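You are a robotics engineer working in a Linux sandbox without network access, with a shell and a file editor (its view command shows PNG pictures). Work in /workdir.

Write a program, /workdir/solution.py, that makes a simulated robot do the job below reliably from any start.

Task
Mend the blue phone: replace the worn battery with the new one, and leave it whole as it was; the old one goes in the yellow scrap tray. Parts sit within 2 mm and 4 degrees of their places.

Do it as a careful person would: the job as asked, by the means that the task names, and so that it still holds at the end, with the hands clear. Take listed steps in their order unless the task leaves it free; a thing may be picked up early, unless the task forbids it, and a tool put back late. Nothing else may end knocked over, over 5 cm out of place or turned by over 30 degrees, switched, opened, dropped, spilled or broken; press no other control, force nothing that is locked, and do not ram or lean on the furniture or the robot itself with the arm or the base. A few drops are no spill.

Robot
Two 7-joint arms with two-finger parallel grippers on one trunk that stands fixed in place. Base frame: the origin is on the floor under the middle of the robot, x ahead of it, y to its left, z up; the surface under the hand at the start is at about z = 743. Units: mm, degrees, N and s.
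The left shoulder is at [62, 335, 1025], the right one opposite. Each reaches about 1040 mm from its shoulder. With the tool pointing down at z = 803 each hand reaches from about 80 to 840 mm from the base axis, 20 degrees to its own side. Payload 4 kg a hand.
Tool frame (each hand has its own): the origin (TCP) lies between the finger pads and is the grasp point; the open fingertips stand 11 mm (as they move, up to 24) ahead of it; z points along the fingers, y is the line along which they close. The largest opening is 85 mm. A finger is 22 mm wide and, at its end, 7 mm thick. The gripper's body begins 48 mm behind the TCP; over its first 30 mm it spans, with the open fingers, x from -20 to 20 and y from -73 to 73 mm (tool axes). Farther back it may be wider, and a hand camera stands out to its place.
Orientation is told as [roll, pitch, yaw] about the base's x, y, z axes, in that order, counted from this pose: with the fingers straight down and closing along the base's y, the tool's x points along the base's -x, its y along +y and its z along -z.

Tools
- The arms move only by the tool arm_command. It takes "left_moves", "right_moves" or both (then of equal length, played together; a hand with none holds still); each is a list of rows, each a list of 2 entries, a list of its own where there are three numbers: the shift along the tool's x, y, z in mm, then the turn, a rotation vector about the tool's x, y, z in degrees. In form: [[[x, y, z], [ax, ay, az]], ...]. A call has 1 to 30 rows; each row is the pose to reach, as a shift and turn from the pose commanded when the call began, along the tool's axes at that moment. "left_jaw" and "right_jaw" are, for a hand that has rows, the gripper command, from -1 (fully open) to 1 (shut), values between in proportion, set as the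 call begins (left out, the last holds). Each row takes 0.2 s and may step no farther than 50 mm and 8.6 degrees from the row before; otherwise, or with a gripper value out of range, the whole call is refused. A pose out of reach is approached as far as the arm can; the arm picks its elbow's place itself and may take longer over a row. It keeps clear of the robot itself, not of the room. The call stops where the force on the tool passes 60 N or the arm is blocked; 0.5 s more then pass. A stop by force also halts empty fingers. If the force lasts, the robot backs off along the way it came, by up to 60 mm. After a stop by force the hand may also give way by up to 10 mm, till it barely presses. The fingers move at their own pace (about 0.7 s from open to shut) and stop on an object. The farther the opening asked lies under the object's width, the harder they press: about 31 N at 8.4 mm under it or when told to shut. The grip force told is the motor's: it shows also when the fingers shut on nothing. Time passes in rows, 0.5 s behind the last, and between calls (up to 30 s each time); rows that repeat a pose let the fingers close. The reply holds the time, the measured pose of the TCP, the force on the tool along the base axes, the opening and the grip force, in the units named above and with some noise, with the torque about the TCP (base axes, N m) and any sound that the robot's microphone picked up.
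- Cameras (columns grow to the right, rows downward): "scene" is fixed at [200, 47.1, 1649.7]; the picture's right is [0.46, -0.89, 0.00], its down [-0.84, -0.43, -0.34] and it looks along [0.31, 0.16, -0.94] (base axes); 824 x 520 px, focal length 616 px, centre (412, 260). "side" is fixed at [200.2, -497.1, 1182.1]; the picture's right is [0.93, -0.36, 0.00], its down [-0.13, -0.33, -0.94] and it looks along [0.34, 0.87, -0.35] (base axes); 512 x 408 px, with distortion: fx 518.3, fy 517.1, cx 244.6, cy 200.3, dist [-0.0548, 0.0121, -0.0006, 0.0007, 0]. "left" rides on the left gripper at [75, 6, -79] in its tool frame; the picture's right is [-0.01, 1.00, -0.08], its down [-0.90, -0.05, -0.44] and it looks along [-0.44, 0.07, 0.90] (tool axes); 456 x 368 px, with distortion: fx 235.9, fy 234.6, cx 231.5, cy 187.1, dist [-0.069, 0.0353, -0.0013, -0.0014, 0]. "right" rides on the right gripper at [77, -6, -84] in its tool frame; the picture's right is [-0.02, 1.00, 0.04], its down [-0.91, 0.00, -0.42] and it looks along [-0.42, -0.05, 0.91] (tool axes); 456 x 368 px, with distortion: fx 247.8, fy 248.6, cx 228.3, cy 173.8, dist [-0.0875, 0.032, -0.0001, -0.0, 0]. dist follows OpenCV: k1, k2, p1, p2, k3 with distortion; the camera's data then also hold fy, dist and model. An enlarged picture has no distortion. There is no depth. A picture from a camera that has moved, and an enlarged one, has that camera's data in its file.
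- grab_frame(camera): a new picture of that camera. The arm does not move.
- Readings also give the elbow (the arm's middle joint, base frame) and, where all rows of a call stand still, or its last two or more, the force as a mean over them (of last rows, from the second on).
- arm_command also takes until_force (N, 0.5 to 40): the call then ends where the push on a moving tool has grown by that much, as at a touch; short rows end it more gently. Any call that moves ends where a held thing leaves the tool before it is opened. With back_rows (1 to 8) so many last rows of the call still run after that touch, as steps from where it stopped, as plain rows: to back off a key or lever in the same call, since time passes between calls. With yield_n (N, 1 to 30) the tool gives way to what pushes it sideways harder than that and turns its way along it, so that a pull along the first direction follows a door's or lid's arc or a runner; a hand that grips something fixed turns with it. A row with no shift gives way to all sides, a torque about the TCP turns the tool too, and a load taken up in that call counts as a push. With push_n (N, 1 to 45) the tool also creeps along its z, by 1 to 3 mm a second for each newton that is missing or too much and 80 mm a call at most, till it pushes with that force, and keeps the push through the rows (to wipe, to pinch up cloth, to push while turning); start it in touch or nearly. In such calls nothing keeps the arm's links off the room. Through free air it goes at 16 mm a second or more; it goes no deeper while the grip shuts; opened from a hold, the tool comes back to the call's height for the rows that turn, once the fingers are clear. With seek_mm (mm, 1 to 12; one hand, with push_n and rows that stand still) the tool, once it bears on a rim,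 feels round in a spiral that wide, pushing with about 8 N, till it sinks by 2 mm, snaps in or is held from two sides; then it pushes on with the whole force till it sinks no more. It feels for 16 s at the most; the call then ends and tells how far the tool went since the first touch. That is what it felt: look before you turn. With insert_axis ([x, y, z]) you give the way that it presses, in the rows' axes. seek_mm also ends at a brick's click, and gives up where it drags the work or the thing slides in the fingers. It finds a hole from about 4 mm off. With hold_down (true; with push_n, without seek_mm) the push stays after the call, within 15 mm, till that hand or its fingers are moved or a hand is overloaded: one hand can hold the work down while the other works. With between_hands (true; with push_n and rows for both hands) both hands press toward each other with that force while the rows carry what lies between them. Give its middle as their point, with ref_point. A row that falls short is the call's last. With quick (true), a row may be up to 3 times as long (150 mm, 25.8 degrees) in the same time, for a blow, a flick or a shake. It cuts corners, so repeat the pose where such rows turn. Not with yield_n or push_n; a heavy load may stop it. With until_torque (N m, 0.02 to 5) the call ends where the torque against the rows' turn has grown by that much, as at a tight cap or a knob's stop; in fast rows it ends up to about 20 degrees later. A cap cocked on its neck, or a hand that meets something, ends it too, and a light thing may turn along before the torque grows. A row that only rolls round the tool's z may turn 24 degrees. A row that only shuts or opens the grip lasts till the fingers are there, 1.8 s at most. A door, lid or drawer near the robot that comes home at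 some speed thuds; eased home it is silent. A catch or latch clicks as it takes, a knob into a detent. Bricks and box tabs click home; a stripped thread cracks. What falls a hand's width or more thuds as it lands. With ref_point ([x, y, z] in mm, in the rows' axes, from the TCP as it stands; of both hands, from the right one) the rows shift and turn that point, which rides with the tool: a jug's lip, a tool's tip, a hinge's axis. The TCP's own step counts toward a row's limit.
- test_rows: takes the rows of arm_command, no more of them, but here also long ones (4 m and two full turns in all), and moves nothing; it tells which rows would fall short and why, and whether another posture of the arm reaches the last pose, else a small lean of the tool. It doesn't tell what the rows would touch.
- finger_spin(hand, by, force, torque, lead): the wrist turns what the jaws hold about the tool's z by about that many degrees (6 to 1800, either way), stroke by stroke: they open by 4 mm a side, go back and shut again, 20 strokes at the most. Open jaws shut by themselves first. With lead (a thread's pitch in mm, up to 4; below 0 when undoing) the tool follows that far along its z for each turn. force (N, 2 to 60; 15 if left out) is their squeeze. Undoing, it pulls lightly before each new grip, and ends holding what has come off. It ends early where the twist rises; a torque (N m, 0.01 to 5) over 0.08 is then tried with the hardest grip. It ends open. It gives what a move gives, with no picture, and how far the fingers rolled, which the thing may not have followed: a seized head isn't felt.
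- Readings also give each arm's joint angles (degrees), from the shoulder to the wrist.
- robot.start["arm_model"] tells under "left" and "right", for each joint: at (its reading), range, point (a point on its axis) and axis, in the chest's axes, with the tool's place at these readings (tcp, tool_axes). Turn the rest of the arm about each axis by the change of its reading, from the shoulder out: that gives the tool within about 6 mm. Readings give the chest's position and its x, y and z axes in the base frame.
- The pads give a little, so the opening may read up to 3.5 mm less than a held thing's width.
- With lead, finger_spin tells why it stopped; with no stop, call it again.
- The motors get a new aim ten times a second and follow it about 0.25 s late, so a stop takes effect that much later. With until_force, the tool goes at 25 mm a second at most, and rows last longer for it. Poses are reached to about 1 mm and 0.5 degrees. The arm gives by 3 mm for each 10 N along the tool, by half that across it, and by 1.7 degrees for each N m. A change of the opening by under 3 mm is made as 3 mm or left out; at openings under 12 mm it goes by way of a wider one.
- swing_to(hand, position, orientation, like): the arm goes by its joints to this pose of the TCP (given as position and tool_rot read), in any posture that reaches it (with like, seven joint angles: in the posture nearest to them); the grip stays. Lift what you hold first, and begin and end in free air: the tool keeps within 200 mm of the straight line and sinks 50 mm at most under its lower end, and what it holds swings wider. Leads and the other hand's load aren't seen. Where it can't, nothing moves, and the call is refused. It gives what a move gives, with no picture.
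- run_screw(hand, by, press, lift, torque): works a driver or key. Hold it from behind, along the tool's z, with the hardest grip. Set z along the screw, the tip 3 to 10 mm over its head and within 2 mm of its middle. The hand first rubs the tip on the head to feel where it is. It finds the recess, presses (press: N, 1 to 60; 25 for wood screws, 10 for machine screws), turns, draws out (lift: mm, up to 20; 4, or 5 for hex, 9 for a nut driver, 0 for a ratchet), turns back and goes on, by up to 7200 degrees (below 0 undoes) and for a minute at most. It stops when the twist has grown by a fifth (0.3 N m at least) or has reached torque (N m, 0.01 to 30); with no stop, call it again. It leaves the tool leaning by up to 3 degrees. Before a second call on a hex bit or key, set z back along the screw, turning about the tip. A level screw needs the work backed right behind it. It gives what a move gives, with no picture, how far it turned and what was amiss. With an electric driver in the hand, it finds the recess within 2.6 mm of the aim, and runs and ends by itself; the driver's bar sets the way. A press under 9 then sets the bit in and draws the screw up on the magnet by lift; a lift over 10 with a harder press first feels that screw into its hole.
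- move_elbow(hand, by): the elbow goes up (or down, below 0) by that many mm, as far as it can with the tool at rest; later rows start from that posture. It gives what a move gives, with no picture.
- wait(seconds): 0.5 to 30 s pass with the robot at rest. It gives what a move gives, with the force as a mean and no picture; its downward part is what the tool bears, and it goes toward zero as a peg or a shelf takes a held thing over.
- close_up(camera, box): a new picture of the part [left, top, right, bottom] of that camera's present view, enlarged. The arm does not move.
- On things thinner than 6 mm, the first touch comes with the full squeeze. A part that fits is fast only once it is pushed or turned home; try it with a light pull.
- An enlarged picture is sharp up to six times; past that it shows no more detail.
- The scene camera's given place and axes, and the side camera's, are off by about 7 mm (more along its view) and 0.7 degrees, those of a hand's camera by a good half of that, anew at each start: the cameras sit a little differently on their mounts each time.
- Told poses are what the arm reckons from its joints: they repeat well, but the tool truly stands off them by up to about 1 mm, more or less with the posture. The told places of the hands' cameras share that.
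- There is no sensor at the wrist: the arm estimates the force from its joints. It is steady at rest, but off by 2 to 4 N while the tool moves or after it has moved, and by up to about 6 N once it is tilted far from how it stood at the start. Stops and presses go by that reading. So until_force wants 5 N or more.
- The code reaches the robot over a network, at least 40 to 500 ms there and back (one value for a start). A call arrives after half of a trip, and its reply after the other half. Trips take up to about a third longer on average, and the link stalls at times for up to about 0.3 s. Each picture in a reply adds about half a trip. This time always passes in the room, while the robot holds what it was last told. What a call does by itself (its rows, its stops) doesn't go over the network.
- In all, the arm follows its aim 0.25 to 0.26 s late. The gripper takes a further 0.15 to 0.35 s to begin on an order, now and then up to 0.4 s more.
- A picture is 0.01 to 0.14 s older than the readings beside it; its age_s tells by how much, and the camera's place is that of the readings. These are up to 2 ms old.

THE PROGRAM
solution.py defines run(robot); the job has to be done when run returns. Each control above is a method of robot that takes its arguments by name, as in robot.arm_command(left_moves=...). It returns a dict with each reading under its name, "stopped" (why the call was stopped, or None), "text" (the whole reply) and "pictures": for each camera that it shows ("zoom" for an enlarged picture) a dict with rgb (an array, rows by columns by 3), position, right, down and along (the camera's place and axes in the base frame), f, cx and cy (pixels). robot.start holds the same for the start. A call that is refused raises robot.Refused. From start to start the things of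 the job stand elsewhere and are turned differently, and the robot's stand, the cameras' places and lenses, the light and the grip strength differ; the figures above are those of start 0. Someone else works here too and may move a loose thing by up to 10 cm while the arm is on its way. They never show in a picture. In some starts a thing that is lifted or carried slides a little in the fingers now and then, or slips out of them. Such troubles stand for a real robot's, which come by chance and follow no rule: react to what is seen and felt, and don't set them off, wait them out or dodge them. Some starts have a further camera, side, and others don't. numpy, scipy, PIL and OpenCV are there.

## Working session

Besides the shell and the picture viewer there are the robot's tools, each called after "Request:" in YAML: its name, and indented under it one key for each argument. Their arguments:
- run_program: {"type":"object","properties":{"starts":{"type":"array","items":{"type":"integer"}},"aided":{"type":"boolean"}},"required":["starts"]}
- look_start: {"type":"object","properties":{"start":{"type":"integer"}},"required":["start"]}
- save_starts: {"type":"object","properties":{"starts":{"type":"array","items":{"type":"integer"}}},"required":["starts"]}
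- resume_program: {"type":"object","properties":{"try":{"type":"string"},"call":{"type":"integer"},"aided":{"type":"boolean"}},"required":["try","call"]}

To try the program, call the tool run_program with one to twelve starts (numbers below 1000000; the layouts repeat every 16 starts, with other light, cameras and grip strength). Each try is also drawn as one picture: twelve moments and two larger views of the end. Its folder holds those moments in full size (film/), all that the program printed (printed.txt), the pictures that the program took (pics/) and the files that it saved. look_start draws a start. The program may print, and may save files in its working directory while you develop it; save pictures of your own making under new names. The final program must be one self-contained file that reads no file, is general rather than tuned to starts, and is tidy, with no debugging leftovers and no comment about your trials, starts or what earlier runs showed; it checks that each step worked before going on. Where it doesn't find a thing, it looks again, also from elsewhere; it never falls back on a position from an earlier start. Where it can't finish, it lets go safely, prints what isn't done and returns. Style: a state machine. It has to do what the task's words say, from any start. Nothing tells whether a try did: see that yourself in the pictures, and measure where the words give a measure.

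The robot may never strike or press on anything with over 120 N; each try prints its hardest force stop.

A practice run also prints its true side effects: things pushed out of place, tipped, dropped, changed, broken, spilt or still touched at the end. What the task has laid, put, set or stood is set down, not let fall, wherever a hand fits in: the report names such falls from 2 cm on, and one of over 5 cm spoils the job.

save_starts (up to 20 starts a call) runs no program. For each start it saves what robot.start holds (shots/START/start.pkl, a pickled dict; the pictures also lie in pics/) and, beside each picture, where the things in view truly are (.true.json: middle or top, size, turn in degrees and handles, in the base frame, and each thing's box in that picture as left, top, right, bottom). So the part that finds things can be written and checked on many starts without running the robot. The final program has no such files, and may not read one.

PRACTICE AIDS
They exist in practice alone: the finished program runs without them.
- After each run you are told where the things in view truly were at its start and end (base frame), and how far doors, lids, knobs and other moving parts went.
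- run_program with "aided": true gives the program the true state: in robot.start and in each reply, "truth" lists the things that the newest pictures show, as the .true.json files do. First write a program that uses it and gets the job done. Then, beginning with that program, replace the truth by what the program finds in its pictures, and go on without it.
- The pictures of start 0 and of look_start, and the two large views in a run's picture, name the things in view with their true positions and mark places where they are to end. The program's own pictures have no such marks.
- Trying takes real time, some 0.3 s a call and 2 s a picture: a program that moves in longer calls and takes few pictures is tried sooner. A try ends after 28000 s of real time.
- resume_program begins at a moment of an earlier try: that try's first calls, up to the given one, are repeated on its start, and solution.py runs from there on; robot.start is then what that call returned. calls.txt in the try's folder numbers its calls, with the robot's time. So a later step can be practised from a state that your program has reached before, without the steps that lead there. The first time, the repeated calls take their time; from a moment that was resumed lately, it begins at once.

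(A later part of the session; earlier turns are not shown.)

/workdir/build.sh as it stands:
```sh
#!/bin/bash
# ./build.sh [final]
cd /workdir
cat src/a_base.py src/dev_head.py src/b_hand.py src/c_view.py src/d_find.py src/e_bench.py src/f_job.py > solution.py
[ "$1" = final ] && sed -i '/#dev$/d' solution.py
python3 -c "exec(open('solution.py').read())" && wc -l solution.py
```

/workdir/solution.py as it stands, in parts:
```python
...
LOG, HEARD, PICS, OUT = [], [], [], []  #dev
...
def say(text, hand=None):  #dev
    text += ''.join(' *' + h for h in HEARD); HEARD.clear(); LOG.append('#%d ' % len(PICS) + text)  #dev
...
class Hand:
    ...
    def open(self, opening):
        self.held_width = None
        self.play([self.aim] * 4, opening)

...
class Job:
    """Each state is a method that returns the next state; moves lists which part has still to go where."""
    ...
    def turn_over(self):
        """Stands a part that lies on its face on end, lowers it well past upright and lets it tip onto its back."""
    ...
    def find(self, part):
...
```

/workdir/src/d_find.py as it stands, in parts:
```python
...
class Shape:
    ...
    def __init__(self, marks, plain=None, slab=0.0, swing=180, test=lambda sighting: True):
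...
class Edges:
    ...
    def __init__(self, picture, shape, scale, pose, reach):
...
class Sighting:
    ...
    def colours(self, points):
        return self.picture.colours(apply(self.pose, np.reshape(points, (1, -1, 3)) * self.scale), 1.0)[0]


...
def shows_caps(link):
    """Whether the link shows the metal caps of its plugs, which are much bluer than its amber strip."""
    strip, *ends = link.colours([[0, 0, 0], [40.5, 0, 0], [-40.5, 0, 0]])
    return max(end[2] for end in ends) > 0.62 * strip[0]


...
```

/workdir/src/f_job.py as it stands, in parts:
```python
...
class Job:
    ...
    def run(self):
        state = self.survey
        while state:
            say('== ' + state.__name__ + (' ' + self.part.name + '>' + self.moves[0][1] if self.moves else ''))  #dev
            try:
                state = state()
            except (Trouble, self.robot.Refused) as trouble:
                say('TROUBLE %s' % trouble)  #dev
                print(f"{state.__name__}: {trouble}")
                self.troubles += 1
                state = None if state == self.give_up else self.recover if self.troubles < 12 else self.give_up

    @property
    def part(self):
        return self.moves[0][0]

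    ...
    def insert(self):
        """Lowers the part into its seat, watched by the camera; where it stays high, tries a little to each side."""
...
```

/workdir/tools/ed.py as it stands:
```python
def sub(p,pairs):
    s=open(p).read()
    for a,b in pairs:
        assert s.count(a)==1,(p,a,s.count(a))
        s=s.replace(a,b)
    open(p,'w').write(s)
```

```bash
cd /workdir && cat src/d_find.py src/e_bench.py
```

```text
# ---------------------------------------------------------------- finding the parts by their edges

# What sets a mark off from its surroundings, as weights of red, green and blue. An outline may meet any colour.
CONTRASTS = {"outline": (0, 0, 0), "bright": (0.58, 0.58, 0.58), "dark": (-0.58, -0.58, -0.58),
             "red": (0.71, 0, -0.71), "not red": (-0.71, 0, 0.71), "green": (-0.41, 0.82, -0.41)}
TILTS = [(0, 14), (0, -14), (0, 28), (0, -28), (0, 42), (0, -42), (20, 0), (-20, 0), (40, 0), (-40, 0)]


def rim(x, y, half_x, half_y, radius, spacing):
    """Points along a rectangle with rounded corners, and the directions out of it."""
    found = []
    for quarter in range(4):
        out = np.round(turn(z=90 * quarter)[:2, 0])
        along = np.array([-out[1], out[0]])
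        depth, side = abs(out @ (half_x, half_y)), abs(along @ (half_x, half_y))
        straight = side - max(radius, 0.8)
        if straight > 0:
            found += [(*(out * depth + along * t), *out)
                      for t in np.linspace(-straight, straight, int(2 * straight / spacing) + 2)]
        corner = out * (depth - radius) + along * (side - radius)
        count = int(np.ceil(1.6 * radius / spacing))
        for angle in (np.arange(count) + 0.5) / max(count, 1) * np.pi / 2:
            normal = out * np.cos(angle) + along * np.sin(angle)
            found.append((*(corner + radius * normal), *normal))
    found = np.array(found)
    return found[:, :2] + (x, y), found[:, 2:]


class Shape:
    """The edges that a part shows from above. Its origin is the middle of its top, its x towards the lens end.

    A mark is (contrast, x, y, z, half length, half width, corner radius, spacing of the samples);
    plain is a patch (x, y, half length, half width) without any edges;
    slab is the thickness of a part that shows only one colour, on its top as on its walls;
    a shape that looks the same after a half turn has a swing of 90 degrees;
    test judges a sighting by its colours.
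    """

    def __init__(self, marks, plain=None, slab=0.0, swing=180, test=lambda sighting: True):
        self.first_mark, self.slab, self.swing, self.test = marks[0], slab, swing, test
        points, normals, self.kinds = [], [], []
        self.marks = []  #dev
        for kind, x, y, z, *extent in marks:
            places, outs = rim(x, y, *extent)
            points.append(np.c_[places, np.full(len(places), z)])
            normals.append(np.c_[outs, np.zeros(len(outs))])
            self.kinds += [kind] * len(places)
            self.marks += [len(points) - 1] * len(places)  #dev
        self.points, self.normals = np.vstack(points), np.vstack(normals)
        self.contrasts = np.array([CONTRASTS[kind] for kind in self.kinds], np.float32)
        self.outline = ~self.contrasts.any(1)
        self.plain = grid(plain[2:], min(plain[2:]) / 2).reshape(-1, 3) + (*plain[:2], 0) if plain else []


def candidates(picture, shape, scale, guess, radius, swing, cell):
    """Level poses round the guess at which the picture has edges like the shape's, with their scores."""
    extent = np.linalg.norm(shape.points[:, :2], axis=1).max() * scale
    inner, border = int(radius / cell) + 1, int(extent / cell) + 2
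    plan, shown = picture.plan(guess, [(inner + border) * cell] * 2, cell)
    plan = cv2.GaussianBlur(plan, (0, 0), 0.7)
    slope_x, slope_y = [cv2.Sobel(plan, -1, dy, dx) / 8 * shown[..., None] for dx, dy in ((1, 0), (0, 1))]
    strength = (slope_x ** 2 + slope_y ** 2).sum(2)
    layers = {"plain": 1 - strength / (strength + 9)}

    def layer(kind, normal):
        key = kind, round(np.arctan2(normal[1], normal[0]) / np.pi * 8) % (8 if kind == "outline" else 16)
        if key not in layers:
            across = slope_x * float(np.cos(key[1] * np.pi / 8)) + slope_y * float(np.sin(key[1] * np.pi / 8))
            if kind == "outline":
                match = (across ** 2).sum(2) / (strength + 9)
            else:
                weights = np.float32(CONTRASTS[kind])
                whole = (slope_x @ weights) ** 2 + (slope_y @ weights) ** 2 + 0.03 * strength
                match = np.minimum(across @ weights, 0) ** 2 / (whole + 6)
            layers[key] = cv2.blur(cv2.dilate(match ** 2, np.ones((3, 3))), (3, 3))
        return layers[key]

    def window(image, point):
        row, column = np.round(point[:2] / cell).astype(int) + border
        return image[row:row + 2 * inner + 1, column:column + 2 * inner + 1]

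    steps = int(np.ceil(swing / np.degrees(2.5 * cell / extent)))
    best, best_yaw = np.zeros((2, 2 * inner + 1, 2 * inner + 1), np.float32)
    for yaw in np.linspace(-swing, swing, 2 * steps + 1):
        spin = turn(z=yaw)
        samples = zip(apply(spin, shape.points * scale)[::2], apply(spin, shape.normals)[::2], shape.kinds[::2])
        score = sum(window(layer(kind, normal), point) for point, normal, kind in samples) / len(shape.kinds[::2])
        if len(shape.plain):
            score *= sum(window(layers["plain"], p) for p in apply(spin, shape.plain * scale)) / len(shape.plain)
        best_yaw[score > best] = yaw
        best = np.maximum(best, score)
    peaks = np.argwhere((best == ndimage.maximum_filter(best, 9)) & (best > 0.1))
    return [(best[r, c], guess @ flat((r - inner) * cell, (c - inner) * cell, 0, best_yaw[r, c])) for r, c in peaks]


class Edges:
    """Looks for the shape's edges within reach (mm) of where the pose puts them.

    Each one found is kept as a plane through the camera, in which that point of the shape has to lie.
    """

    def __init__(self, picture, shape, scale, pose, reach):
        normals = shape.normals @ pose[:3, :3].T
        wall_in_view = ((picture.camera[:3, 3] - apply(pose, shape.points * scale)) * normals).sum(1) > 0
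        model = shape.points - np.outer(wall_in_view, (0, 0, shape.slab))
        points = apply(pose, model * scale)
        use = picture.shows(points) & ~(wall_in_view & shape.outline)
        self.grain = max(picture.grain(pose[:3, 3]), 0.4)
        self.expected = max(use.sum(), len(use) / 2)
        pitch = self.grain / 3
        count = int(reach / pitch) + 2
        offsets = np.arange(-count - 9, count + 10) * pitch
        lines = points[:, None] + offsets[:, None] * normals[:, None]
        tangents = np.cross(pose[:3, 2], normals)
        profile = sum(picture.colours(lines + side * tangents[:, None]) for side in (-0.5, 0, 0.5)) / 3

        def rise(width):
            step = -ndimage.gaussian_filter1d(profile, width, 1, order=1)[:, 9:-9] * width * 2.5
            return np.where(shape.outline[:, None], np.linalg.norm(step, axis=2),
                            (step * shape.contrasts[:, None]).sum(2))

        fine, broad = rise(2.0), rise(5.0)
        peak = (fine == ndimage.maximum_filter1d(fine, 3, 1)) & (fine > 7) & (broad > 7)
        peak[:, [0, -1]] = False
        innermost = np.argmax(peak & (fine > 0.3 * fine.max(1, keepdims=True)), 1)
        index = np.clip(np.where(shape.outline, innermost, np.argmax(broad * peak, 1)), 1, 2 * count - 1)
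        rows = np.arange(len(index))
        before, at, after = [fine[rows, index + k] for k in (-1, 0, 1)]
        exact = index - count + (after - before) / np.maximum(4 * at - 2 * before - 2 * after, 1e-6)
        use &= peak[rows, index]
        seen = apply(inverse(picture.camera), points + (exact * pitch)[:, None] * normals)[use]
        planes = np.cross(seen, tangents[use] @ picture.camera[:3, :3])
        self.planes = planes / np.linalg.norm(planes, axis=1, keepdims=True)
        self.points = model[use]
        self.used = use  #dev

    def misses(self, camera, pose, scale):
        """How far each point is from its edge, in pixels."""
        return (apply(inverse(camera) @ pose, self.points * scale) * self.planes).sum(1) / self.grain


def tame(misses, size):
    """Residuals whose squares grow only slowly beyond that size, so that stray edges count little."""
    return np.sign(misses) * size * np.sqrt(np.log1p((misses / size) ** 2))


class Sighting:
    """The pose near the guess that fits the picture best; support is the share of the edges that agree with it.

    The height and the tilt of the guess are trusted to within give (mm, degrees).
    """

    def __init__(self, picture, shape, scale, guess, give=(5.0, 5.0), reach=3.0):
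        def moved(change):
            return guess @ shift(*change[:3]) @ turn(*change[3:])

        def errors(change):
            misses = tame(self.edges.misses(picture.camera, moved(change), scale), max(0.5, span / 2))
            return np.r_[misses, change / [30, 30, give[0], give[1], give[1], 30]]

        change, self.picture, self.scale = np.zeros(6), picture, scale
        for span in (reach, reach, reach / 2, 1.0, 1.0):
            self.edges = Edges(picture, shape, scale, moved(change), max(span, 1.5 * picture.grain(guess[:3, 3])))
            change = least_squares(errors, change, method="lm", max_nfev=70).x
        self.pose = moved(change)
        misses = self.edges.misses(picture.camera, self.pose, scale)
        self.support = (np.abs(misses) < 0.8).sum() / self.edges.expected if shape.test(self) else 0.0

    def colours(self, points):
        return self.picture.colours(apply(self.pose, np.reshape(points, (1, -1, 3)) * self.scale), 1.0)[0]


def search(picture, shape, scale, guess, radius, swing, zooms=(1.0,), give=(5.0, 5.0), enough=0.6):
    """The best sighting within a radius (mm) and a swing (degrees) of the guess, or None.

    The zooms tell how much larger the thing may look than it would at the height of the guess.
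    """
    cell = max(1.0, picture.grain(guess[:3, 3]), radius / 200)
    found = [(score, picture.nearer(pose, zoom)) for zoom in zooms
             for score, pose in candidates(picture, shape, scale * zoom, guess, radius, swing, cell)]
    found.sort(key=lambda entry: -entry[0])
    sightings = [Sighting(picture, shape, scale, pose, give, 2.5 * cell)
                 for score, pose in found[:4] if score > 0.8 * found[0][0]]
    return max((s for s in sightings if s.support >= enough), key=lambda s: s.support, default=None)


def search_lying(picture, shape, scale, guess, radius, swing, zooms):
    """Like search, for a thing at rest: it mostly lies level, but it may also lean on something."""
    best = search(picture, shape, scale, guess, radius, swing, zooms, (30, 15), 0.3)
    if best and best.support < 0.88:
        for leaning in [level(best.pose) @ turn(*tilt) for tilt in TILTS]:
            best = search(picture, shape, scale, leaning, 16, 12, (0.86, 0.93, 1, 1.07), (30, 15),
                          best.support + 0.04) or best
    if best and tilt_of(best.pose) < 1.2:
        best = Sighting(picture, shape, scale, level(best.pose), (30, 0.01), 1.0)
    return best if best and best.support >= 0.72 else None


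def calibrate(sightings, height, give):
    """The camera's mount, and the scale and pose of a level thing seen several times; its height is about known."""
    def unpack(v):
        return shift(*v[:3]) @ turn(*v[3:6]), v[6], flat(*v[7:])

    def errors(v):
        mount, scale, pose = unpack(v)
        misses = [tame(s.edges.misses(s.picture.told @ mount, pose, scale), size) for s in sightings]
        return np.concatenate(misses + [v[:6] / [5, 5, 5, 0.5, 0.5, 0.5], [(v[9] - height) / give]])

    last = sightings[-1].pose
    values = np.r_[np.zeros(6), 1.0, last[:3, 3], yaw_of(last)]
    for size in (30.0, 3.0, 0.5):
        values = least_squares(errors, values, x_scale="jac").x
    return unpack(values)


def is_blank(battery):
    return np.ptp(battery.colours(grid((24, 12), 6)), axis=0).max() < 40


def shows_caps(link):
    """Whether the link shows the metal caps of its plugs, which are much bluer than its amber strip."""
    strip, *ends = link.colours([[0, 0, 0], [40.5, 0, 0], [-40.5, 0, 0]])
    return max(end[2] for end in ends) > 0.62 * strip[0]


COVER_SHAPE = Shape([("red", 47.38, 14.14, 0.1, 8.45, 8.45, 5.1, 1.5), ("red", 47.38, -1.0, 0.1, 2.0, 2.0, 2.0, 1.0),
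                     ("outline", 0, 0, 0, 62.5, 29.67, 8.3, 3.0)], plain=(-10, 0, 40, 20))
FRAME_SHAPE = Shape([("bright", 42.2, -10.92, 0, 8.54, 8.54, 0, 1.0), ("red", -9.2, 0, 0, 20.6, 20.53, 20.53, 2.0),
                     ("not red", -9.2, 0, 0, 8.4, 8.4, 8.4, 2.0)], plain=(22, 0, 6, 18))
LINK_SHAPE = Shape([("bright", 40.5, 0, 0, 3.8, 6.4, 0, 1.2), ("bright", -40.5, 0, 0, 3.8, 6.4, 0, 2.0),
                    ("red", 0, 0, -0.15, 36.15, 6.1, 0, 2.5)], swing=90, test=shows_caps)
WORN_SHAPE = Shape([("red", 23.0, 0, 0, 6.6, 18.7, 0, 1.5), ("bright", -22.9, 0, 0, 4.23, 15.03, 0, 1.5)])
NEW_SHAPE = Shape([("green", 23.0, 0, 0, 6.6, 18.7, 0, 1.5), ("bright", -22.9, 0, 0, 4.23, 15.03, 0, 1.5)])
BAY_SHAPE = Shape([("red", 40.4, 0, 1.5, 3.1, 6.15, 0, 1.0), ("red", -40.4, 0, 1.5, 3.1, 6.15, 0, 1.5),
                   ("bright", 0, 0, 0, 27.25, 17.2, 0, 2.5)])
LINK_BACK = Shape([("red", 0, 0, -3.9, 36.15, 6.1, 0, 2.0)], swing=90, test=lambda link: not shows_caps(link))
BATTERY_BACK = Shape([("dark", 0, 0, 0, 31.2, 20, 1.5, 2.5)], plain=(0, 0, 24, 12), slab=4.5, swing=90, test=is_blank)
BACKS = {LINK_SHAPE: LINK_BACK, WORN_SHAPE: BATTERY_BACK, NEW_SHAPE: BATTERY_BACK}


# ---------------------------------------------------------------- the tray, and free room on the bench

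def is_yellow(colours):
    red, green, blue = np.moveaxis(colours, -1, 0)
    return (red + green - 2 * blue > 0.4 * (red + green + blue) + 10) & (green > 0.5 * red) & (green < 1.15 * red)


def find_tray(picture, guess, radius):
    """The pose (y along the longer side) and half size of the largest yellow patch round the guess, or None."""
    cell = 2.0
    plan, shown = picture.plan(guess, (radius, radius), cell)
    yellow = ndimage.binary_opening(is_yellow(cv2.blur(plan, (2, 2))) & shown, np.ones((3, 3)))
    labels, count = ndimage.label(yellow)
    if not count:
        return None
    patch = labels == 1 + np.argmax(np.bincount(labels[yellow])[1:])
    disc = cv2.getStructuringElement(cv2.MORPH_ELLIPSE, (9, 9))
    patch = ndimage.binary_opening(ndimage.binary_fill_holes(patch), disc)
    if patch.sum() * cell ** 2 < 2000:
        return None
    (x, y), size, yaw = cv2.minAreaRect(np.float32(grid((radius, radius), cell)[patch][:, :2]))
    if min(size) < 45 or max(size) > 180:
        return None
    return guess @ flat(x, y, 0, yaw + 90 * (size[0] > size[1])), np.sort(size) / 2


class Room:
    """The free room on the bench, from a picture taken before the work; middle is a pose on the bench."""

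    CELL, HALF = 3.0, (420, 420)

    def __init__(self, picture, middle):
        self.picture, self.middle = picture, middle
        self.points = grid(self.HALF, self.CELL)
        self.distance = np.linalg.norm(self.points, axis=2)
        self.taken = {}     # pose and half size of what lies there since

    def surfaces(self, frame):
        """Where the bare bench is, where a blue board is and where nothing is in the way, on the frame's grid."""
        plan, shown = self.picture.plan(frame, self.HALF, self.CELL)
        plan = np.log(cv2.GaussianBlur(plan, (0, 0), 0.8) + 20)
        near = shown & (self.distance < 200)
        plain = shown & (np.sqrt(sum(slope ** 2 for slope in np.gradient(plan, axis=(0, 1))).sum(2)) < 0.035)
        labels, _ = ndimage.label(ndimage.binary_opening(plain, iterations=2))
        bench = labels == 1 + np.argmax(np.bincount(labels[near], minlength=2)[1:])
        red, green, blue = np.moveaxis(plan - np.median(plan[near], axis=0), 2, 0)
        board = ndimage.binary_opening(shown & (green - red > 0.25) & (blue > green - 0.05), np.ones((15, 15)))
        clear = bench | ndimage.binary_dilation(board, iterations=4)
        for pose, half in self.taken.values():
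            clear &= np.any(np.abs(apply(inverse(pose) @ frame, self.points)[..., :2]) > half, -1)
        return bench, board, clear

    def cells(self, half):
        return np.ceil(2 * np.divide(half, self.CELL)).astype(int)

    def free_places(self, half, grip):
        """Poses with room for a part, and for the fingers at grip (mm) along it; the best ones come first."""
        def fits(mask, size):
            return ndimage.minimum_filter(mask, self.cells(size), mode="constant")

        found, footing = [], half + max(0, 25 - half[1])    # a narrow part would tip off an edge
        for yaw in range(-90, 91, 10):
            bench, board, clear = self.surfaces(self.middle @ turn(z=yaw))
            room = (fits(bench, footing) | fits(board, footing)) & fits(clear, half + 6)
            room &= np.roll(fits(clear, (18, half[1] + 24)), -round(grip / self.CELL), 0)
            tight = ~fits(clear, half + (8, 26))
            cost = self.distance - 150 * board + 150 * tight + 150 * (abs(yaw) > 40) + 0.2 * abs(yaw)
            found += [(cost[r, c], yaw, *self.points[r, c, :2]) for r, c in 2 * np.argwhere(room[::2, ::2])]
        return (self.middle @ turn(z=yaw) @ shift(x, y) for _, yaw, x, y in sorted(found))

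    def ways_out(self, pose, half):
        """Shifts for a part at the pose; those that lead most freely over the bare bench come first."""
        def merit(way):
            cells = [tuple(np.round((start + way * share) / self.CELL).astype(int)) for share in np.linspace(0.2, 1, 5)]
            return 2 * np.mean([passable[cell] for cell in cells]) + roomy[cells[-1]] - np.linalg.norm(way) / 1000

        frame = flat(*self.middle[:3, 3], yaw_of(pose))
        bench, _, clear = self.surfaces(frame)
        passable, roomy = [ndimage.uniform_filter(1.0 * (bench & clear), self.cells(half + gap)) for gap in (0, 18)]
        start = np.clip((inverse(frame) @ pose)[:2, 3], -350, 350) + self.HALF
        ways = [turn(z=angle)[:2, 0] * length for angle in range(0, 360, 15) for length in (25, 42)]
        return [shift(*frame[:2, :2] @ way) for way in sorted(ways, key=merit, reverse=True)]
```

```bash
cd /workdir && sed -n 250,420p src/f_job.py; cat src/t_drag.py src/t_drop.py; ls runs | tail -20
```

```text
        method = {self.cover: self.pry_cover, self.frame: self.pry_frame}.get(part, self.lever_out)
        method(part, 1 if part.pulls % 2 else -1)
        return self.lift

    def pry_cover(self, cover, side):
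        """With the hand rolled, one pad grips the chassis and the other the cover; then both take the cover."""
        hand = self.hand
        seam = level(cover.pose) @ shift(z=-cover.thickness) @ turn(x=4 * side)
        start = self.roll_apart(cover, seam, side)
        hand.move(swung(start, seam, turn(x=2.5 * side)))
        hand.open(cover.width + 8)
        hand.steer(tool_at(level(cover.pose) @ cover.grip, cover.width))
        hand.grip(cover.width, FIRM)

    def pry_frame(self, frame, side):
        """The fingertips come to stand on the narrow ledge that the chassis has round the frame."""
        ledge = level(frame.pose) @ shift(z=0.9 - frame.thickness)
        self.straighten(frame, self.roll_apart(frame, ledge, side))

    def roll_apart(self, part, spot, side):
        """Grips at the spot, bears down and rolls until the snap fit pops; returns the pose before the roll."""
        hand = self.hand
        self.straddle(part, tool_at(spot, part.width))
        hand.grip(part.width, FIRM)
        start = hand.aim
        for angles in (range(0, 6), range(6, 8), range(8, 10), range(10, 12)):
            hand.play([swung(raised(start, -4), spot, turn(x=angle * side)) for angle in angles])
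            say('roll %d F%.0f' % (angles[-1] * side, hand.force[2]))  #dev
            if "pop" in hand.sounds:
                break
        return start

    def lever_out(self, part, side):
        """The fingertips stand on the floor beside the part, and the hand rolls over one of them."""
        hand = self.hand
        floor = level(part.pose) @ shift(part.grip[0, 3], 0, -part.thickness)
        self.straddle(part, tool_at(floor, part.width + 7), beyond=4)
        hand.grip(part.width, FIRM)
        upright, start = hand.pose, hand.aim
        pivot = floor @ shift(y=-side * (part.width / 2 + 7))
        angle = side * (12 if part is self.link else 7)
        hand.play([swung(start, pivot, turn(x=angle * k / 8)) for k in range(1, 9)])
        say('lever F%.0f' % hand.force[2])  #dev
        self.straighten(part, upright)

    def straighten(self, part, upright):
        """Draws the loosened part out of its seat, and rolls the hand back."""
        self.hand.move(raised(self.hand.aim, self.hand.lag() + 6), step=3)
        self.hand.move(raised(upright, 9))
        part.pose = raised(part.pose, 9)

    def lift(self):
        """Raises the part just clear of the phone, and makes sure that the rest of the phone has stayed."""
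        hand, part = self.hand, self.part
        from_seat = part.below and offset(self.phone @ part.seat, part.pose)[0] < 4
        part.in_tool = inverse(hand.pose) @ part.pose
        hand.move(raised(hand.aim, hand.lag() + max(self.carrying_height(part) - part.pose[2, 3], 6)), step=3)
        seen = self.see_held(part)
        say('held %s' % d6(inverse(part.in_tool), tool_at(part.grip, part.width)))  #dev
        if from_seat and not self.rest_has_stayed(part):
            print(f"the whole phone came up with the {part.name}; putting it back")
            self.moves.insert(0, (self.with_chassis(part), "holder"))
        else:
            part.fast, part.missed = False, []
        self.room.taken.pop(part, None)
        if self.place == "seat" and not (seen and part.shape is part.face and self.suits_seat(part)):
            self.moves.insert(0, (part, "bench"))
        return {"bench": self.park, "tray": self.scrap}.get(self.place, self.insert)

    def rest_has_stayed(self, part):
        expected = self.phone @ part.below.seat
        mark = Shape([part.below.shape.first_mark])
        away = {self.link: (0, 28), self.worn: (-20, 0), self.new: (-20, 0)}.get(part, (-40, 0))
        self.hand.move(shift(*self.phone[:2, :2] @ away) @ self.hand.aim, step=10)
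        seen = search(self.eye.close(expected, part.below.half + 10), mark, self.scale, expected, 7, 3, give=(1, 0.5))
        say('rest %s' % (seen and '%.2f %s' % (seen.support, d6(expected, seen.pose, 4))))  #dev
        return seen is not None and abs(offset(expected, seen.pose)[1]) < 5

    # ------------------------------------------------------------ states: putting it down

    def suits_seat(self, part):
        """Whether the part, as it lies in the fingers, can be brought all the way into its seat."""
        reach = tip_length(part.width)
        corners = apply(inverse(part.in_tool), [[-9, 0, reach], [9, 0, reach]])
        along = corners[:, 0].mean() - part.grip[0, 3]
        return (-8 < along < (3 if part is self.link else 8) and corners[:, 2].min() > -part.thickness - 1.8
                and part.span(part.in_tool) == part.width and self.usable(self.target(part) @ inverse(part.in_tool), -5))

    def bench_target(self, part):
        """A free place from which the part can be taken again; one that is upside down needs room to tip over."""
        over = part.shape is not part.face
        regrip = tool_at(shift(part.half[0]), 0, UPENDING_LEAN) if over else tool_at(shift(), 0)
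        ahead = part.half[0] * over
        for spot in self.room.free_places(part.half + (ahead, 0), part.grip[0, 3] + ahead):
            target = spot @ shift(ahead, 0, part.thickness)
            if self.usable(self.as_held(part, target) @ inverse(part.in_tool)) and self.usable(target @ regrip):
                return target
        raise Trouble("there is no room on the bench")

    def as_held(self, part, target):
        """The target, with a half turn if the part lies the other way round in the fingers."""
        return target @ turn(z=180 * (part.in_tool[0, 0] < -0.5))

    def park(self):
        """Lays the part down on the parts board or the bare bench."""
        hand, part = self.hand, self.part
        spot = self.bench_target(part)
        target = self.as_held(part, spot)
        self.hover(part, target)
        touched = hand.descend(target @ inverse(part.in_tool), 28, 8)
        if not touched or (hand.pose @ part.in_tool)[2, 3] > target[2, 3] + 12:
            self.room.taken[object()] = target, part.half
            raise Trouble("that place on the bench is not free")
        self.release(part)
        self.room.taken[part] = spot, part.half
        return self.next_move

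    def scrap(self):
        hand, part = self.hand, self.part
        target = self.tray_target(part)
        self.hover(part, target)
        if not self.tray_is_there():
            self.see_tray()
            target = self.tray_target(part)
            self.hover(part, target)
        touched = hand.descend(target @ inverse(part.in_tool), 25, 8)
        if not touched or (hand.pose @ part.in_tool)[2, 3] > target[2, 3] + 8:
            self.see_tray()
            raise Trouble("the battery does not reach the tray's floor")
        self.release(part)
        return self.locate

    def tray_is_there(self):
        """Whether the yellow still ends at the tray's rim, as far as that shows ahead of the fingers."""
        places, outs = rim(0, 0, *self.tray_half, 10, 5)
        ahead = places @ (self.hand.pose[:3, 0] @ self.tray[:3, :2]) > 10
        points = places[ahead, None] + outs[ahead, None] * np.arange(-8, 15)[:, None]
        yellow = is_yellow(self.eye.wide().colours(apply(self.tray, np.pad(points, ((0, 0), (0, 0), (0, 1))))))
        say('yellow %.2f %.2f' % (yellow.any(1).mean(), yellow[:, -1].mean()))  #dev
        return np.mean(yellow.any(1) & ~yellow[:, -1]) > 0.8

    def tray_target(self, part):
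        """The part in the middle of the tray, best lying across it, and tipped as little as the reach allows."""
        near = 180 * (abs(wrap(yaw_of(self.tray) - yaw_of(part.pose))) > 90)
        for lean in LEANS:
            for yaw in near + np.array([0, 180, 30, -30, 150, -150, 90, -90]):
                height = TRAY_FLOOR + part.thickness + part.half[0] * abs(np.sin(np.radians(lean)))
                target = level(self.tray, self.bench + height) @ turn(z=yaw) @ turn(y=-lean)
                if self.usable(target @ inverse(part.in_tool)):
                    return target
        raise Trouble("the tray is out of reach")

    def lies_in_tray(self, part):
        inside = np.all(np.abs((inverse(self.tray) @ part.pose)[:2, 3]) < self.tray_half - 15)
        say('in tray %s' % d6(level(self.tray, self.bench), part.pose))  #dev
        return inside and part.pose[2, 3] < self.bench + TRAY_FLOOR + part.thickness + 5 and tilt_of(part.pose) < 8

    def target(self, part):
        if self.place == "holder":
            return self.holder @ part.seat
        if part is self.cover:
            return level(self.frame.pose, self.phone[2, 3])
        return self.phone @ part.seat

    def insert(self):
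        """Lowers the part into its seat, watched by the camera; where it stays high, tries a little to each side."""
        hand, part = self.hand, self.part
        target = self.target(part)
        if not self.hover(part, target) or self.place == "seat" and not self.suits_seat(part):
            raise Trouble(f"the {part.name} has slid in the fingers")
        hand.sounds.clear()


class DropJob(Job):
    n = 0
    flips = 0
    def next_move(self):
        self.flips += 1
        if self.flips == 1:
            self.find(self.new); self.room.taken.pop(self.new); self.moves = [(self.new, "bench")] * 2
            return self.turn_over
        return Job.next_move(self)
    def plan_moves(self, c):
        Job.plan_moves(self, c)
        self.moves = [(self.new, "bench")]
        self.rng = np.random.default_rng(int(self.scale * 1e3))
    def finish(self): self.withdraw()
    def locate(self):
        r = Job.locate(self); say('AT %s' % d6(self.phone, self.part.pose)); return r
    def park(self):
        self.n += 1; self.troubles = 0
        if self.n > 3:
            u = self.usable; self.usable = lambda tool, m=5: u(tool, m) and u(tool @ inverse(tool_at(shift(), 0)) @ tool_at(shift(25), 0, -22) if tilt_of(tool @ turn(x=180)) < 0.01 else tool, m)
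            try: return Job.park(self)
            finally: del self.usable
        r = self.rng; hand, part = self.hand, self.part
        while True:
            if r.random() < 0.7:
                a = self.phone @ flat(r.uniform(-90, 40), r.choice([-1, 1]) * r.uniform(40, 80), 0, r.uniform(-40, 40))
            else:
                a = self.tray @ flat(r.uniform(-30, 30), r.choice([-1, 1]) * r.uniform(35, 75), 0, r.uniform(-180, 180))
            a = level(a, self.carrying_height(part))
            if self.usable(a @ inverse(part.in_tool), 0): break
        self.hover(part, a)
        say('DROP')
        hand.open(hand.opening + 8)
        part.missed = [np.eye(4)] * 2
        raise Lost("test")
def run(robot):
    try: return DropJob(robot).run()
    finally:
        say('end'); open('log.txt', 'w').write('\n'.join(LOG) + '\n'); pickle.dump(PICS, open('pics.pkl', 'wb'))


class DropJob(Job):
    n = 0
    def plan_moves(self, c):
        Job.plan_moves(self, c)
        self.moves = [(self.new, "bench")]
        self.rng = np.random.default_rng(int(self.scale * 1e6))
    def park(self):
        self.n += 1; self.troubles = 0
        if self.n > 10: return Job.park(self)
        r = self.rng; hand, part = self.hand, self.part
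        while True:
            if r.random() < 0.7:
                a = self.phone @ flat(r.uniform(-90, 60), r.choice([-1, 1]) * r.uniform(22, 55), 0, r.uniform(-60, 60))
            else:
                a = self.tray @ flat(r.uniform(-45, 45), r.choice([-1, 1]) * r.uniform(45, 75), 0, r.uniform(-180, 180))
            a = level(a, self.carrying_height(part))
            if self.usable(a @ inverse(part.in_tool), 0): break
        self.hover(part, a)
        say('DROP %s' % d6(self.phone, a, 4))
        hand.open(hand.opening + 8)
        raise Lost("test")
Job0 = Job
def run(robot):
    try: return DropJob(robot).run()
    finally:
        say('end'); open('log.txt', 'w').write('\n'.join(LOG) + '\n'); pickle.dump(PICS, open('pics.pkl', 'wb'))
042_start12
042_start9
043_start11
043_start12
043_start9
044_start11
044_start12
044_start3
045_start120
045_start124
045_start125
045_start126
045_start127
045_start128
045_start129
045_start130
045_start131
045_start132
045_start133
045_start134
```

```bash
cd /workdir && cat tools/ed.py && python3 - <<'E'
import sys; sys.path.insert(0,'tools')
from ed import sub
sub('src/d_find.py',[
('''    test judges a sighting by its colours.
''','''    test judges a sighting by its colours, and enough is the share of the edges that has to show.
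'''),
('''    def __init__(self, marks, plain=None, slab=0.0, swing=180, test=lambda sighting: True):
        self.first_mark, self.slab, self.swing, self.test = marks[0], slab, swing, test
''','''    def __init__(self, marks, plain=None, slab=0.0, swing=180, test=lambda sighting: True, enough=0.72):
        self.first_mark, self.slab, self.swing, self.test, self.enough = marks[0], slab, swing, test, enough
'''),
('best.support >= 0.72 else None','best.support >= shape.enough else None'),
('''swing=90, test=lambda link: not shows_caps(link))''','''swing=90,
                  test=lambda link: not shows_caps(link), enough=0.92)'''),
])
sub('src/f_job.py',[
('''        state = self.survey
        while state:
''','''        state, steps = self.survey, 0
        while state:
'''),
('''                state = None if state == self.give_up else self.recover if self.troubles < 12 else self.give_up
''','''                state = None if state == self.give_up else self.recover
            steps += 1
            if state and (self.troubles >= 12 or steps >= 250):
                state = self.give_up
'''),
])
E
./build.sh; cat tools/lg.py; cat tools/bk2.py
```

```text
def sub(p,pairs):
    s=open(p).read()
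    for a,b in pairs:
        assert s.count(a)==1,(p,a,s.count(a))
        s=s.replace(a,b)
    open(p,'w').write(s)
1408 solution.py
import sys,re
# compact log view
for d in sys.argv[1:]:
    print('#####',d)
    out=[]
    for l in open(d+'/log.txt').read().splitlines():
        if l.startswith('free'): continue
        if l.startswith('touch'):
            l='t'+re.sub(r'.* at ','@',l)
        m=re.match(r'#(\d+) == (\w+) ?([^*]*)(.*)',l)
        if m:
            if m[2]=='locate': out.append('\n#%s %s:'%(m[1],m[3].strip()))
            if m[4]: out.append(m[4])
            continue
        l=re.sub(r'^#\d+ ','',l)
        out.append(l+';')
    print(' '.join(out))
exec(open('/workdir/tools/pc.py').read())
import re
def get(r,k):
    P=pickle.load(open(f'/workdir/runs/{r}/pics.pkl','rb')); L=open(f'/workdir/runs/{r}/log.txt').read()
    return Picture(P[k-1][1],P[k-1][2]),float(re.search(r'cal s([\d.]+)',L)[1])
for r,k,g,rad,sw in [('045_start130',43,flat(455,190,738,40),14,10),('045_start130',40,flat(455,190,738,40),60,90)]+[('045_start130',k,flat(455,190,749,0),260,90) for k in (44,45,46,47)]+[('045_start129',k,flat(585,450,760,0),260,90) for k in (40,41,42,43)]+[('036_start103',40,flat(650,100,762,0),260,90)]:
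    pic,s=get(r,k)
    print(r,k,[a and (d6(np.eye(4),a.pose).round().tolist(),round(float(a.support),2)) for a in (search_lying(pic,sh,s,g,rad,sw,(0.96,1.02,1.1)) for sh in (LINK_SHAPE,LINK_BACK))])
```

```bash
cd /workdir && cat > src/t_flip.py <<'E'


class FlipJob(Job):
    flipped = set()
    def plan_moves(self, c):
        Job.plan_moves(self, c)
        self.flipped = set()
        if int(self.scale * 1e4) % 3 == 0:
            self.moves.insert(5, (self.new, "bench"))
    def bench_target(self, part):
        if part in (self.link, self.new) and part not in self.flipped:
            was, part.shape = part.shape, None
            try: return Job.bench_target(self, part)
            finally: part.shape = was
        return Job.bench_target(self, part)
    def next_move(self):
        part = self.part
        if part in (self.link, self.new) and part not in self.flipped and self.place == "bench":
            self.flipped.add(part)
            self.find(part)
            say('TESTFLIP')
            self.turn_over()
            self.find(part)
            say('FLIPPED %s' % (part.shape is not part.face))
            self.room.taken[object()] = part.pose, part.half
        return Job.next_move(self)
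def run(robot):
    try: return FlipJob(robot).run()
    finally:
        say('end'); open('log.txt', 'w').write('\n'.join(LOG) + '\n'); pickle.dump(PICS, open('pics.pkl', 'wb'))
E
./build.sh && cat src/t_flip.py >> solution.py
```

```text
1408 solution.py
```

Request:
run_program:
  starts: [1,2,3,9,11,13]
  aided: true

```text
start 1: the program ran to its end; ended at 1210 s after 1114 calls; force stops 1, the hardest at 60 N; side effects: none; picture: runs/046_start1/film.png
truly, at the start (base frame, mm): new battery middle [435.0, 90.0, 762.0], turned -83.0 degrees; phone chassis middle [595.0, 164.0, 774.0], turned -88.0 degrees; blue back cover middle [595.0, 164.0, 778.0], turned -88.0 degrees; scrap top [637.0, 5.0, 750.0], turned -98.0 degrees; blue parts board middle [562.0, 360.0, 750.0], turned -89.0 degrees; small battery board middle [426.0, 56.0, 753.0], turned -99.0 degrees; yellow scrap tray middle [637.0, 5.0, 759.0], turned -98.0 degrees; blue cleaning caddy middle [553.0, -323.0, 767.0], turned -88.0 degrees; white keymat middle [501.0, 590.0, 763.0], turned -73.0 degrees; leaflet middle [830.0, 180.0, 884.0], turned -92.0 degrees; clear screen lens middle [565.0, 609.0, 761.0], turned -73.0 degrees
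truly, at the end (base frame, mm): new battery middle [585.0, 164.0, 776.0], turned -88.0 degrees; phone chassis middle [595.0, 164.0, 774.0], turned -88.0 degrees; amber flex link middle [585.0, 164.0, 777.0], turned -89.0 degrees; blue back cover middle [595.0, 164.0, 778.0], turned -88.0 degrees; worn battery middle [638.0, 4.0, 753.0], turned 82.0 degrees; scrap top [637.0, 4.0, 751.0], turned -98.0 degrees; small battery board middle [392.0, 274.0, 753.0], turned -79.0 degrees; blue parts board middle [562.0, 360.0, 750.0], turned -89.0 degrees; yellow scrap tray middle [637.0, 4.0, 759.0], turned -98.0 degrees; blue cleaning caddy middle [553.0, -323.0, 767.0], turned -88.0 degrees; leaflet middle [830.0, 180.0, 884.0], turned -92.0 degrees; white spray bottle middle [686.0, -514.0, 799.0], turned -81.0 degrees
looking for the flex link
park: the arm was stopped in row 3 (left hand): the force on the tool passed its limit at 60 N (the readings are from after the stop); the commanded pose is now the measured one
pick: the fingers find no room beside the flex link
pick: the fingers find no room beside the flex link
pick: the fingers find no room beside the flex link
pick: the fingers find no room beside the flex link
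pick: the fingers find no room beside the flex link
The battery is replaced, the phone is closed and the worn battery lies in the tray.

start 2: the program ran to its end; ended at 1292 s after 1036 calls; force stops 0; side effects: none; picture: runs/046_start2/film.png
truly, at the start (base frame, mm): new battery middle [465.0, -47.0, 752.0], turned 111.0 degrees; phone chassis middle [570.0, 108.0, 765.0], turned -90.0 degrees; blue back cover middle [570.0, 108.0, 768.0], turned -90.0 degrees; scrap top [621.0, -27.0, 740.0], turned -78.0 degrees; small battery board middle [471.0, -84.0, 743.0], turned -77.0 degrees; blue parts board middle [545.0, 346.0, 739.0], turned -56.0 degrees; yellow scrap tray middle [621.0, -27.0, 748.0], turned -78.0 degrees; leaflet middle [806.0, 185.0, 871.0], turned -92.0 degrees; blue cleaning caddy middle [471.0, -368.0, 755.0], turned -90.0 degrees
truly, at the end (base frame, mm): new battery middle [560.0, 108.0, 766.0], turned -90.0 degrees; phone chassis middle [570.0, 108.0, 765.0], turned -90.0 degrees; amber flex link middle [560.0, 109.0, 767.0], turned -91.0 degrees; black inner frame middle [570.0, 108.0, 767.0], turned -90.0 degrees; blue back cover middle [570.0, 108.0, 768.0], turned -90.0 degrees; worn battery middle [622.0, -25.0, 742.0], turned 102.0 degrees; scrap top [619.0, -27.0, 740.0], turned -78.0 degrees; small battery board middle [471.0, -84.0, 743.0], turned -77.0 degrees; yellow scrap tray middle [619.0, -27.0, 748.0], turned -78.0 degrees; blue cleaning caddy middle [471.0, -368.0, 755.0], turned -90.0 degrees; blue parts board middle [543.0, 361.0, 739.0], turned -58.0 degrees; white spray bottle middle [661.0, -529.0, 792.0], turned -90.0 degrees; leaflet middle [806.0, 185.0, 871.0], turned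 -92.0 degrees; small wooden rack middle [631.0, -597.0, 775.0], turned -90.0 degrees
looking for the flex link
looking for the new battery
pick: the fingers find no room beside the new battery
pick: the fingers find no room beside the new battery
The battery is replaced, the phone is closed and the worn battery lies in the tray.

start 3: the program ran to its end; ended at 1132 s after 958 calls; force stops 0; side effects: none; picture: runs/046_start3/film.png
truly, at the start (base frame, mm): new battery middle [540.0, -77.0, 751.0], turned 110.0 degrees; phone chassis middle [657.0, 61.0, 766.0], turned -82.0 degrees; blue back cover middle [657.0, 61.0, 769.0], turned -82.0 degrees; scrap top [730.0, -50.0, 738.0], turned -66.0 degrees; small battery board middle [543.0, -107.0, 742.0], turned -80.0 degrees; blue parts board middle [608.0, 288.0, 738.0], turned -70.0 degrees; yellow scrap tray middle [730.0, -50.0, 747.0], turned -66.0 degrees; white keymat middle [536.0, 502.0, 750.0], turned -86.0 degrees; blue cleaning caddy middle [641.0, -429.0, 754.0], turned -82.0 degrees; clear screen lens middle [603.0, 507.0, 749.0], turned -86.0 degrees; small display middle [669.0, 511.0, 749.0], turned -86.0 degrees; silver arrow pad middle [527.0, 578.0, 751.0], turned -86.0 degrees; leaflet middle [874.0, 146.0, 858.0], turned -78.0 degrees
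truly, at the end (base frame, mm): new battery middle [647.0, 60.0, 767.0], turned -82.0 degrees; phone chassis middle [657.0, 61.0, 766.0], turned -82.0 degrees; amber flex link middle [646.0, 60.0, 769.0], turned -81.0 degrees; black inner frame middle [657.0, 61.0, 768.0], turned -82.0 degrees; blue back cover middle [657.0, 61.0, 769.0], turned -83.0 degrees; worn battery middle [730.0, -48.0, 741.0], turned -96.0 degrees; scrap top [730.0, -50.0, 738.0], turned -66.0 degrees; small battery board middle [543.0, -107.0, 742.0], turned -80.0 degrees; yellow scrap tray middle [730.0, -50.0, 747.0], turned -66.0 degrees; blue parts board middle [608.0, 288.0, 738.0], turned -70.0 degrees; leaflet middle [874.0, 146.0, 858.0], turned -78.0 degrees; blue cleaning caddy middle [641.0, -429.0, 754.0], turned -82.0 degrees
looking for the flex link
insert: the part is not between the fingers
looking for the new battery
The battery is replaced, the phone is closed and the worn battery lies in the tray.

start 9: the program ran to its end; ended at 1100 s after 848 calls; force stops 0; side effects: none; picture: runs/046_start9/film.png
truly, at the start (base frame, mm): new battery middle [606.0, 5.0, 748.0], turned 129.0 degrees; phone chassis middle [694.0, 198.0, 761.0], turned -80.0 degrees; blue back cover middle [694.0, 198.0, 764.0], turned -80.0 degrees; scrap top [768.0, 38.0, 736.0], turned -65.0 degrees; blue parts board middle [603.0, 376.0, 735.0], turned -119.0 degrees; small battery board middle [622.0, -19.0, 739.0], turned -51.0 degrees; small display middle [592.0, 669.0, 747.0], turned -101.0 degrees; clear screen lens middle [529.0, 681.0, 746.0], turned -101.0 degrees; white keymat middle [466.0, 694.0, 748.0], turned -101.0 degrees
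truly, at the end (base frame, mm): new battery middle [685.0, 196.0, 762.0], turned -80.0 degrees; phone chassis middle [694.0, 198.0, 761.0], turned -80.0 degrees; amber flex link middle [684.0, 197.0, 764.0], turned -81.0 degrees; black inner frame middle [694.0, 198.0, 763.0], turned -80.0 degrees; blue back cover middle [694.0, 198.0, 764.0], turned -80.0 degrees; worn battery middle [768.0, 38.0, 739.0], turned -95.0 degrees; scrap top [768.0, 38.0, 736.0], turned -65.0 degrees; small battery board middle [622.0, -19.0, 739.0], turned -51.0 degrees; blue parts board middle [603.0, 376.0, 735.0], turned -119.0 degrees; yellow scrap tray middle [768.0, 38.0, 745.0], turned -65.0 degrees; leaflet middle [932.0, 273.0, 868.0], turned -87.0 degrees
looking for the flex link
The battery is replaced, the phone is closed and the worn battery lies in the tray.

start 11: the program ran to its end; ended at 1423 s after 1097 calls; force stops 3, the hardest at 99 N; side effects: none; picture: runs/046_start11/film.png
truly, at the start (base frame, mm): new battery middle [723.0, -322.0, 753.0], turned 81.0 degrees; phone chassis middle [713.0, -130.0, 766.0], turned -98.0 degrees; blue back cover middle [713.0, -130.0, 770.0], turned -98.0 degrees; scrap top [587.0, -270.0, 740.0], turned 71.0 degrees; blue parts board middle [724.0, 87.0, 740.0], turned -66.0 degrees; yellow scrap tray middle [587.0, -270.0, 749.0], turned 71.0 degrees; blue cleaning caddy middle [586.0, -602.0, 756.0], turned -98.0 degrees; small display middle [716.0, 294.0, 751.0], turned -147.0 degrees; clear screen lens middle [680.0, 350.0, 751.0], turned -147.0 degrees; small battery board middle [730.0, -295.0, 743.0], turned 75.0 degrees
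truly, at the end (base frame, mm): new battery middle [704.0, -128.0, 768.0], turned -98.0 degrees; phone chassis middle [713.0, -130.0, 766.0], turned -98.0 degrees; blue back cover middle [713.0, -130.0, 770.0], turned -97.0 degrees; worn battery middle [586.0, -271.0, 743.0], turned -108.0 degrees; scrap top [587.0, -270.0, 740.0], turned 71.0 degrees; yellow scrap tray middle [587.0, -270.0, 749.0], turned 71.0 degrees; small battery board middle [730.0, -294.0, 743.0], turned 75.0 degrees; blue parts board middle [724.0, 87.0, 740.0], turned -66.0 degrees; white keymat middle [644.0, 406.0, 753.0], turned -147.0 degrees; leaflet middle [966.0, -118.0, 871.0], turned -99.0 degrees
looking for the flex link
next_move: the arm was stopped in row 15 (right hand): the force on the tool passed its limit at 74 N (the readings are from after the stop); the commanded pose is now the measured one
looking for the flex link
locate: the arm was stopped in row 14 (right hand): the force on the tool passed its limit at 82 N (the readings are from after the stop); the commanded pose is now the measured one
looking for the flex link
locate: the arm was stopped in row 11 (right hand): the force on the tool passed its limit at 99 N (the readings are from after the stop); the commanded pose is now the measured one
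pick: the part is not between the fingers
The battery is replaced, the phone is closed and the worn battery lies in the tray.

start 13: the program ran to its end; ended at 2190 s after 1971 calls; force stops 6, the hardest at 94 N; side effects: none; picture: runs/046_start13/film.png
truly, at the start (base frame, mm): new battery middle [525.0, -65.0, 765.0], turned 118.0 degrees; phone chassis middle [638.0, 53.0, 779.0], turned -89.0 degrees; blue back cover middle [638.0, 53.0, 782.0], turned -89.0 degrees; scrap top [661.0, -100.0, 753.0], turned -88.0 degrees; blue parts board middle [604.0, 258.0, 752.0], turned -114.0 degrees; small battery board middle [536.0, -97.0, 756.0], turned -79.0 degrees; yellow scrap tray middle [661.0, -100.0, 762.0], turned -88.0 degrees; blue cleaning caddy middle [597.0, -460.0, 769.0], turned -65.0 degrees; white keymat middle [609.0, 500.0, 765.0], turned -37.0 degrees; silver arrow pad middle [546.0, 543.0, 765.0], turned -37.0 degrees; clear screen lens middle [648.0, 550.0, 763.0], turned -37.0 degrees
truly, at the end (base frame, mm): new battery middle [627.0, 52.0, 780.0], turned -89.0 degrees; phone chassis middle [638.0, 53.0, 779.0], turned -89.0 degrees; amber flex link middle [628.0, 53.0, 781.0], turned 91.0 degrees; blue back cover middle [638.0, 53.0, 782.0], turned -89.0 degrees; worn battery middle [663.0, -99.0, 756.0], turned -89.0 degrees; scrap top [661.0, -100.0, 753.0], turned -88.0 degrees; small battery board middle [536.0, -97.0, 756.0], turned -79.0 degrees; yellow scrap tray middle [661.0, -100.0, 762.0], turned -88.0 degrees; blue parts board middle [604.0, 258.0, 752.0], turned -114.0 degrees; blue cleaning caddy middle [597.0, -460.0, 769.0], turned -65.0 degrees; leaflet middle [895.0, 17.0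, 884.0], turned -95.0 degrees
looking for the flex link
looking for the new battery
looking for the new battery
looking for the flex link
looking for the flex link
locate: the arm was stopped in row 15 (left hand): the force on the tool passed its limit at 76 N (the readings are from after the stop); the commanded pose is now the measured one
looking for the flex link
locate: the arm was stopped in row 15 (left hand): the force on the tool passed its limit at 76 N (the readings are from after the stop); the commanded pose is now the measured one
looking for the flex link
locate: the arm was stopped in row 14 (left hand): the force on the tool passed its limit at 89 N (the readings are from after the stop); the commanded pose is now the measured one
looking for the flex link
locate: the arm was stopped in row 14 (left hand): the force on the tool passed its limit at 87 N (the readings are from after the stop); the commanded pose is now the measured one
looking for the flex link
locate: the arm was stopped in row 14 (left hand): the force on the tool passed its limit at 78 N (the readings are from after the stop); the commanded pose is now the measured one
looking for the flex link
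locate: the arm was stopped in row 15 (left hand): the force on the tool passed its limit at 94 N (the readings are from after the stop); the commanded pose is now the measured one
lift: the part is not between the fingers
looking for the flex link
The battery is replaced, the phone is closed and the worn battery lies in the tray.
```

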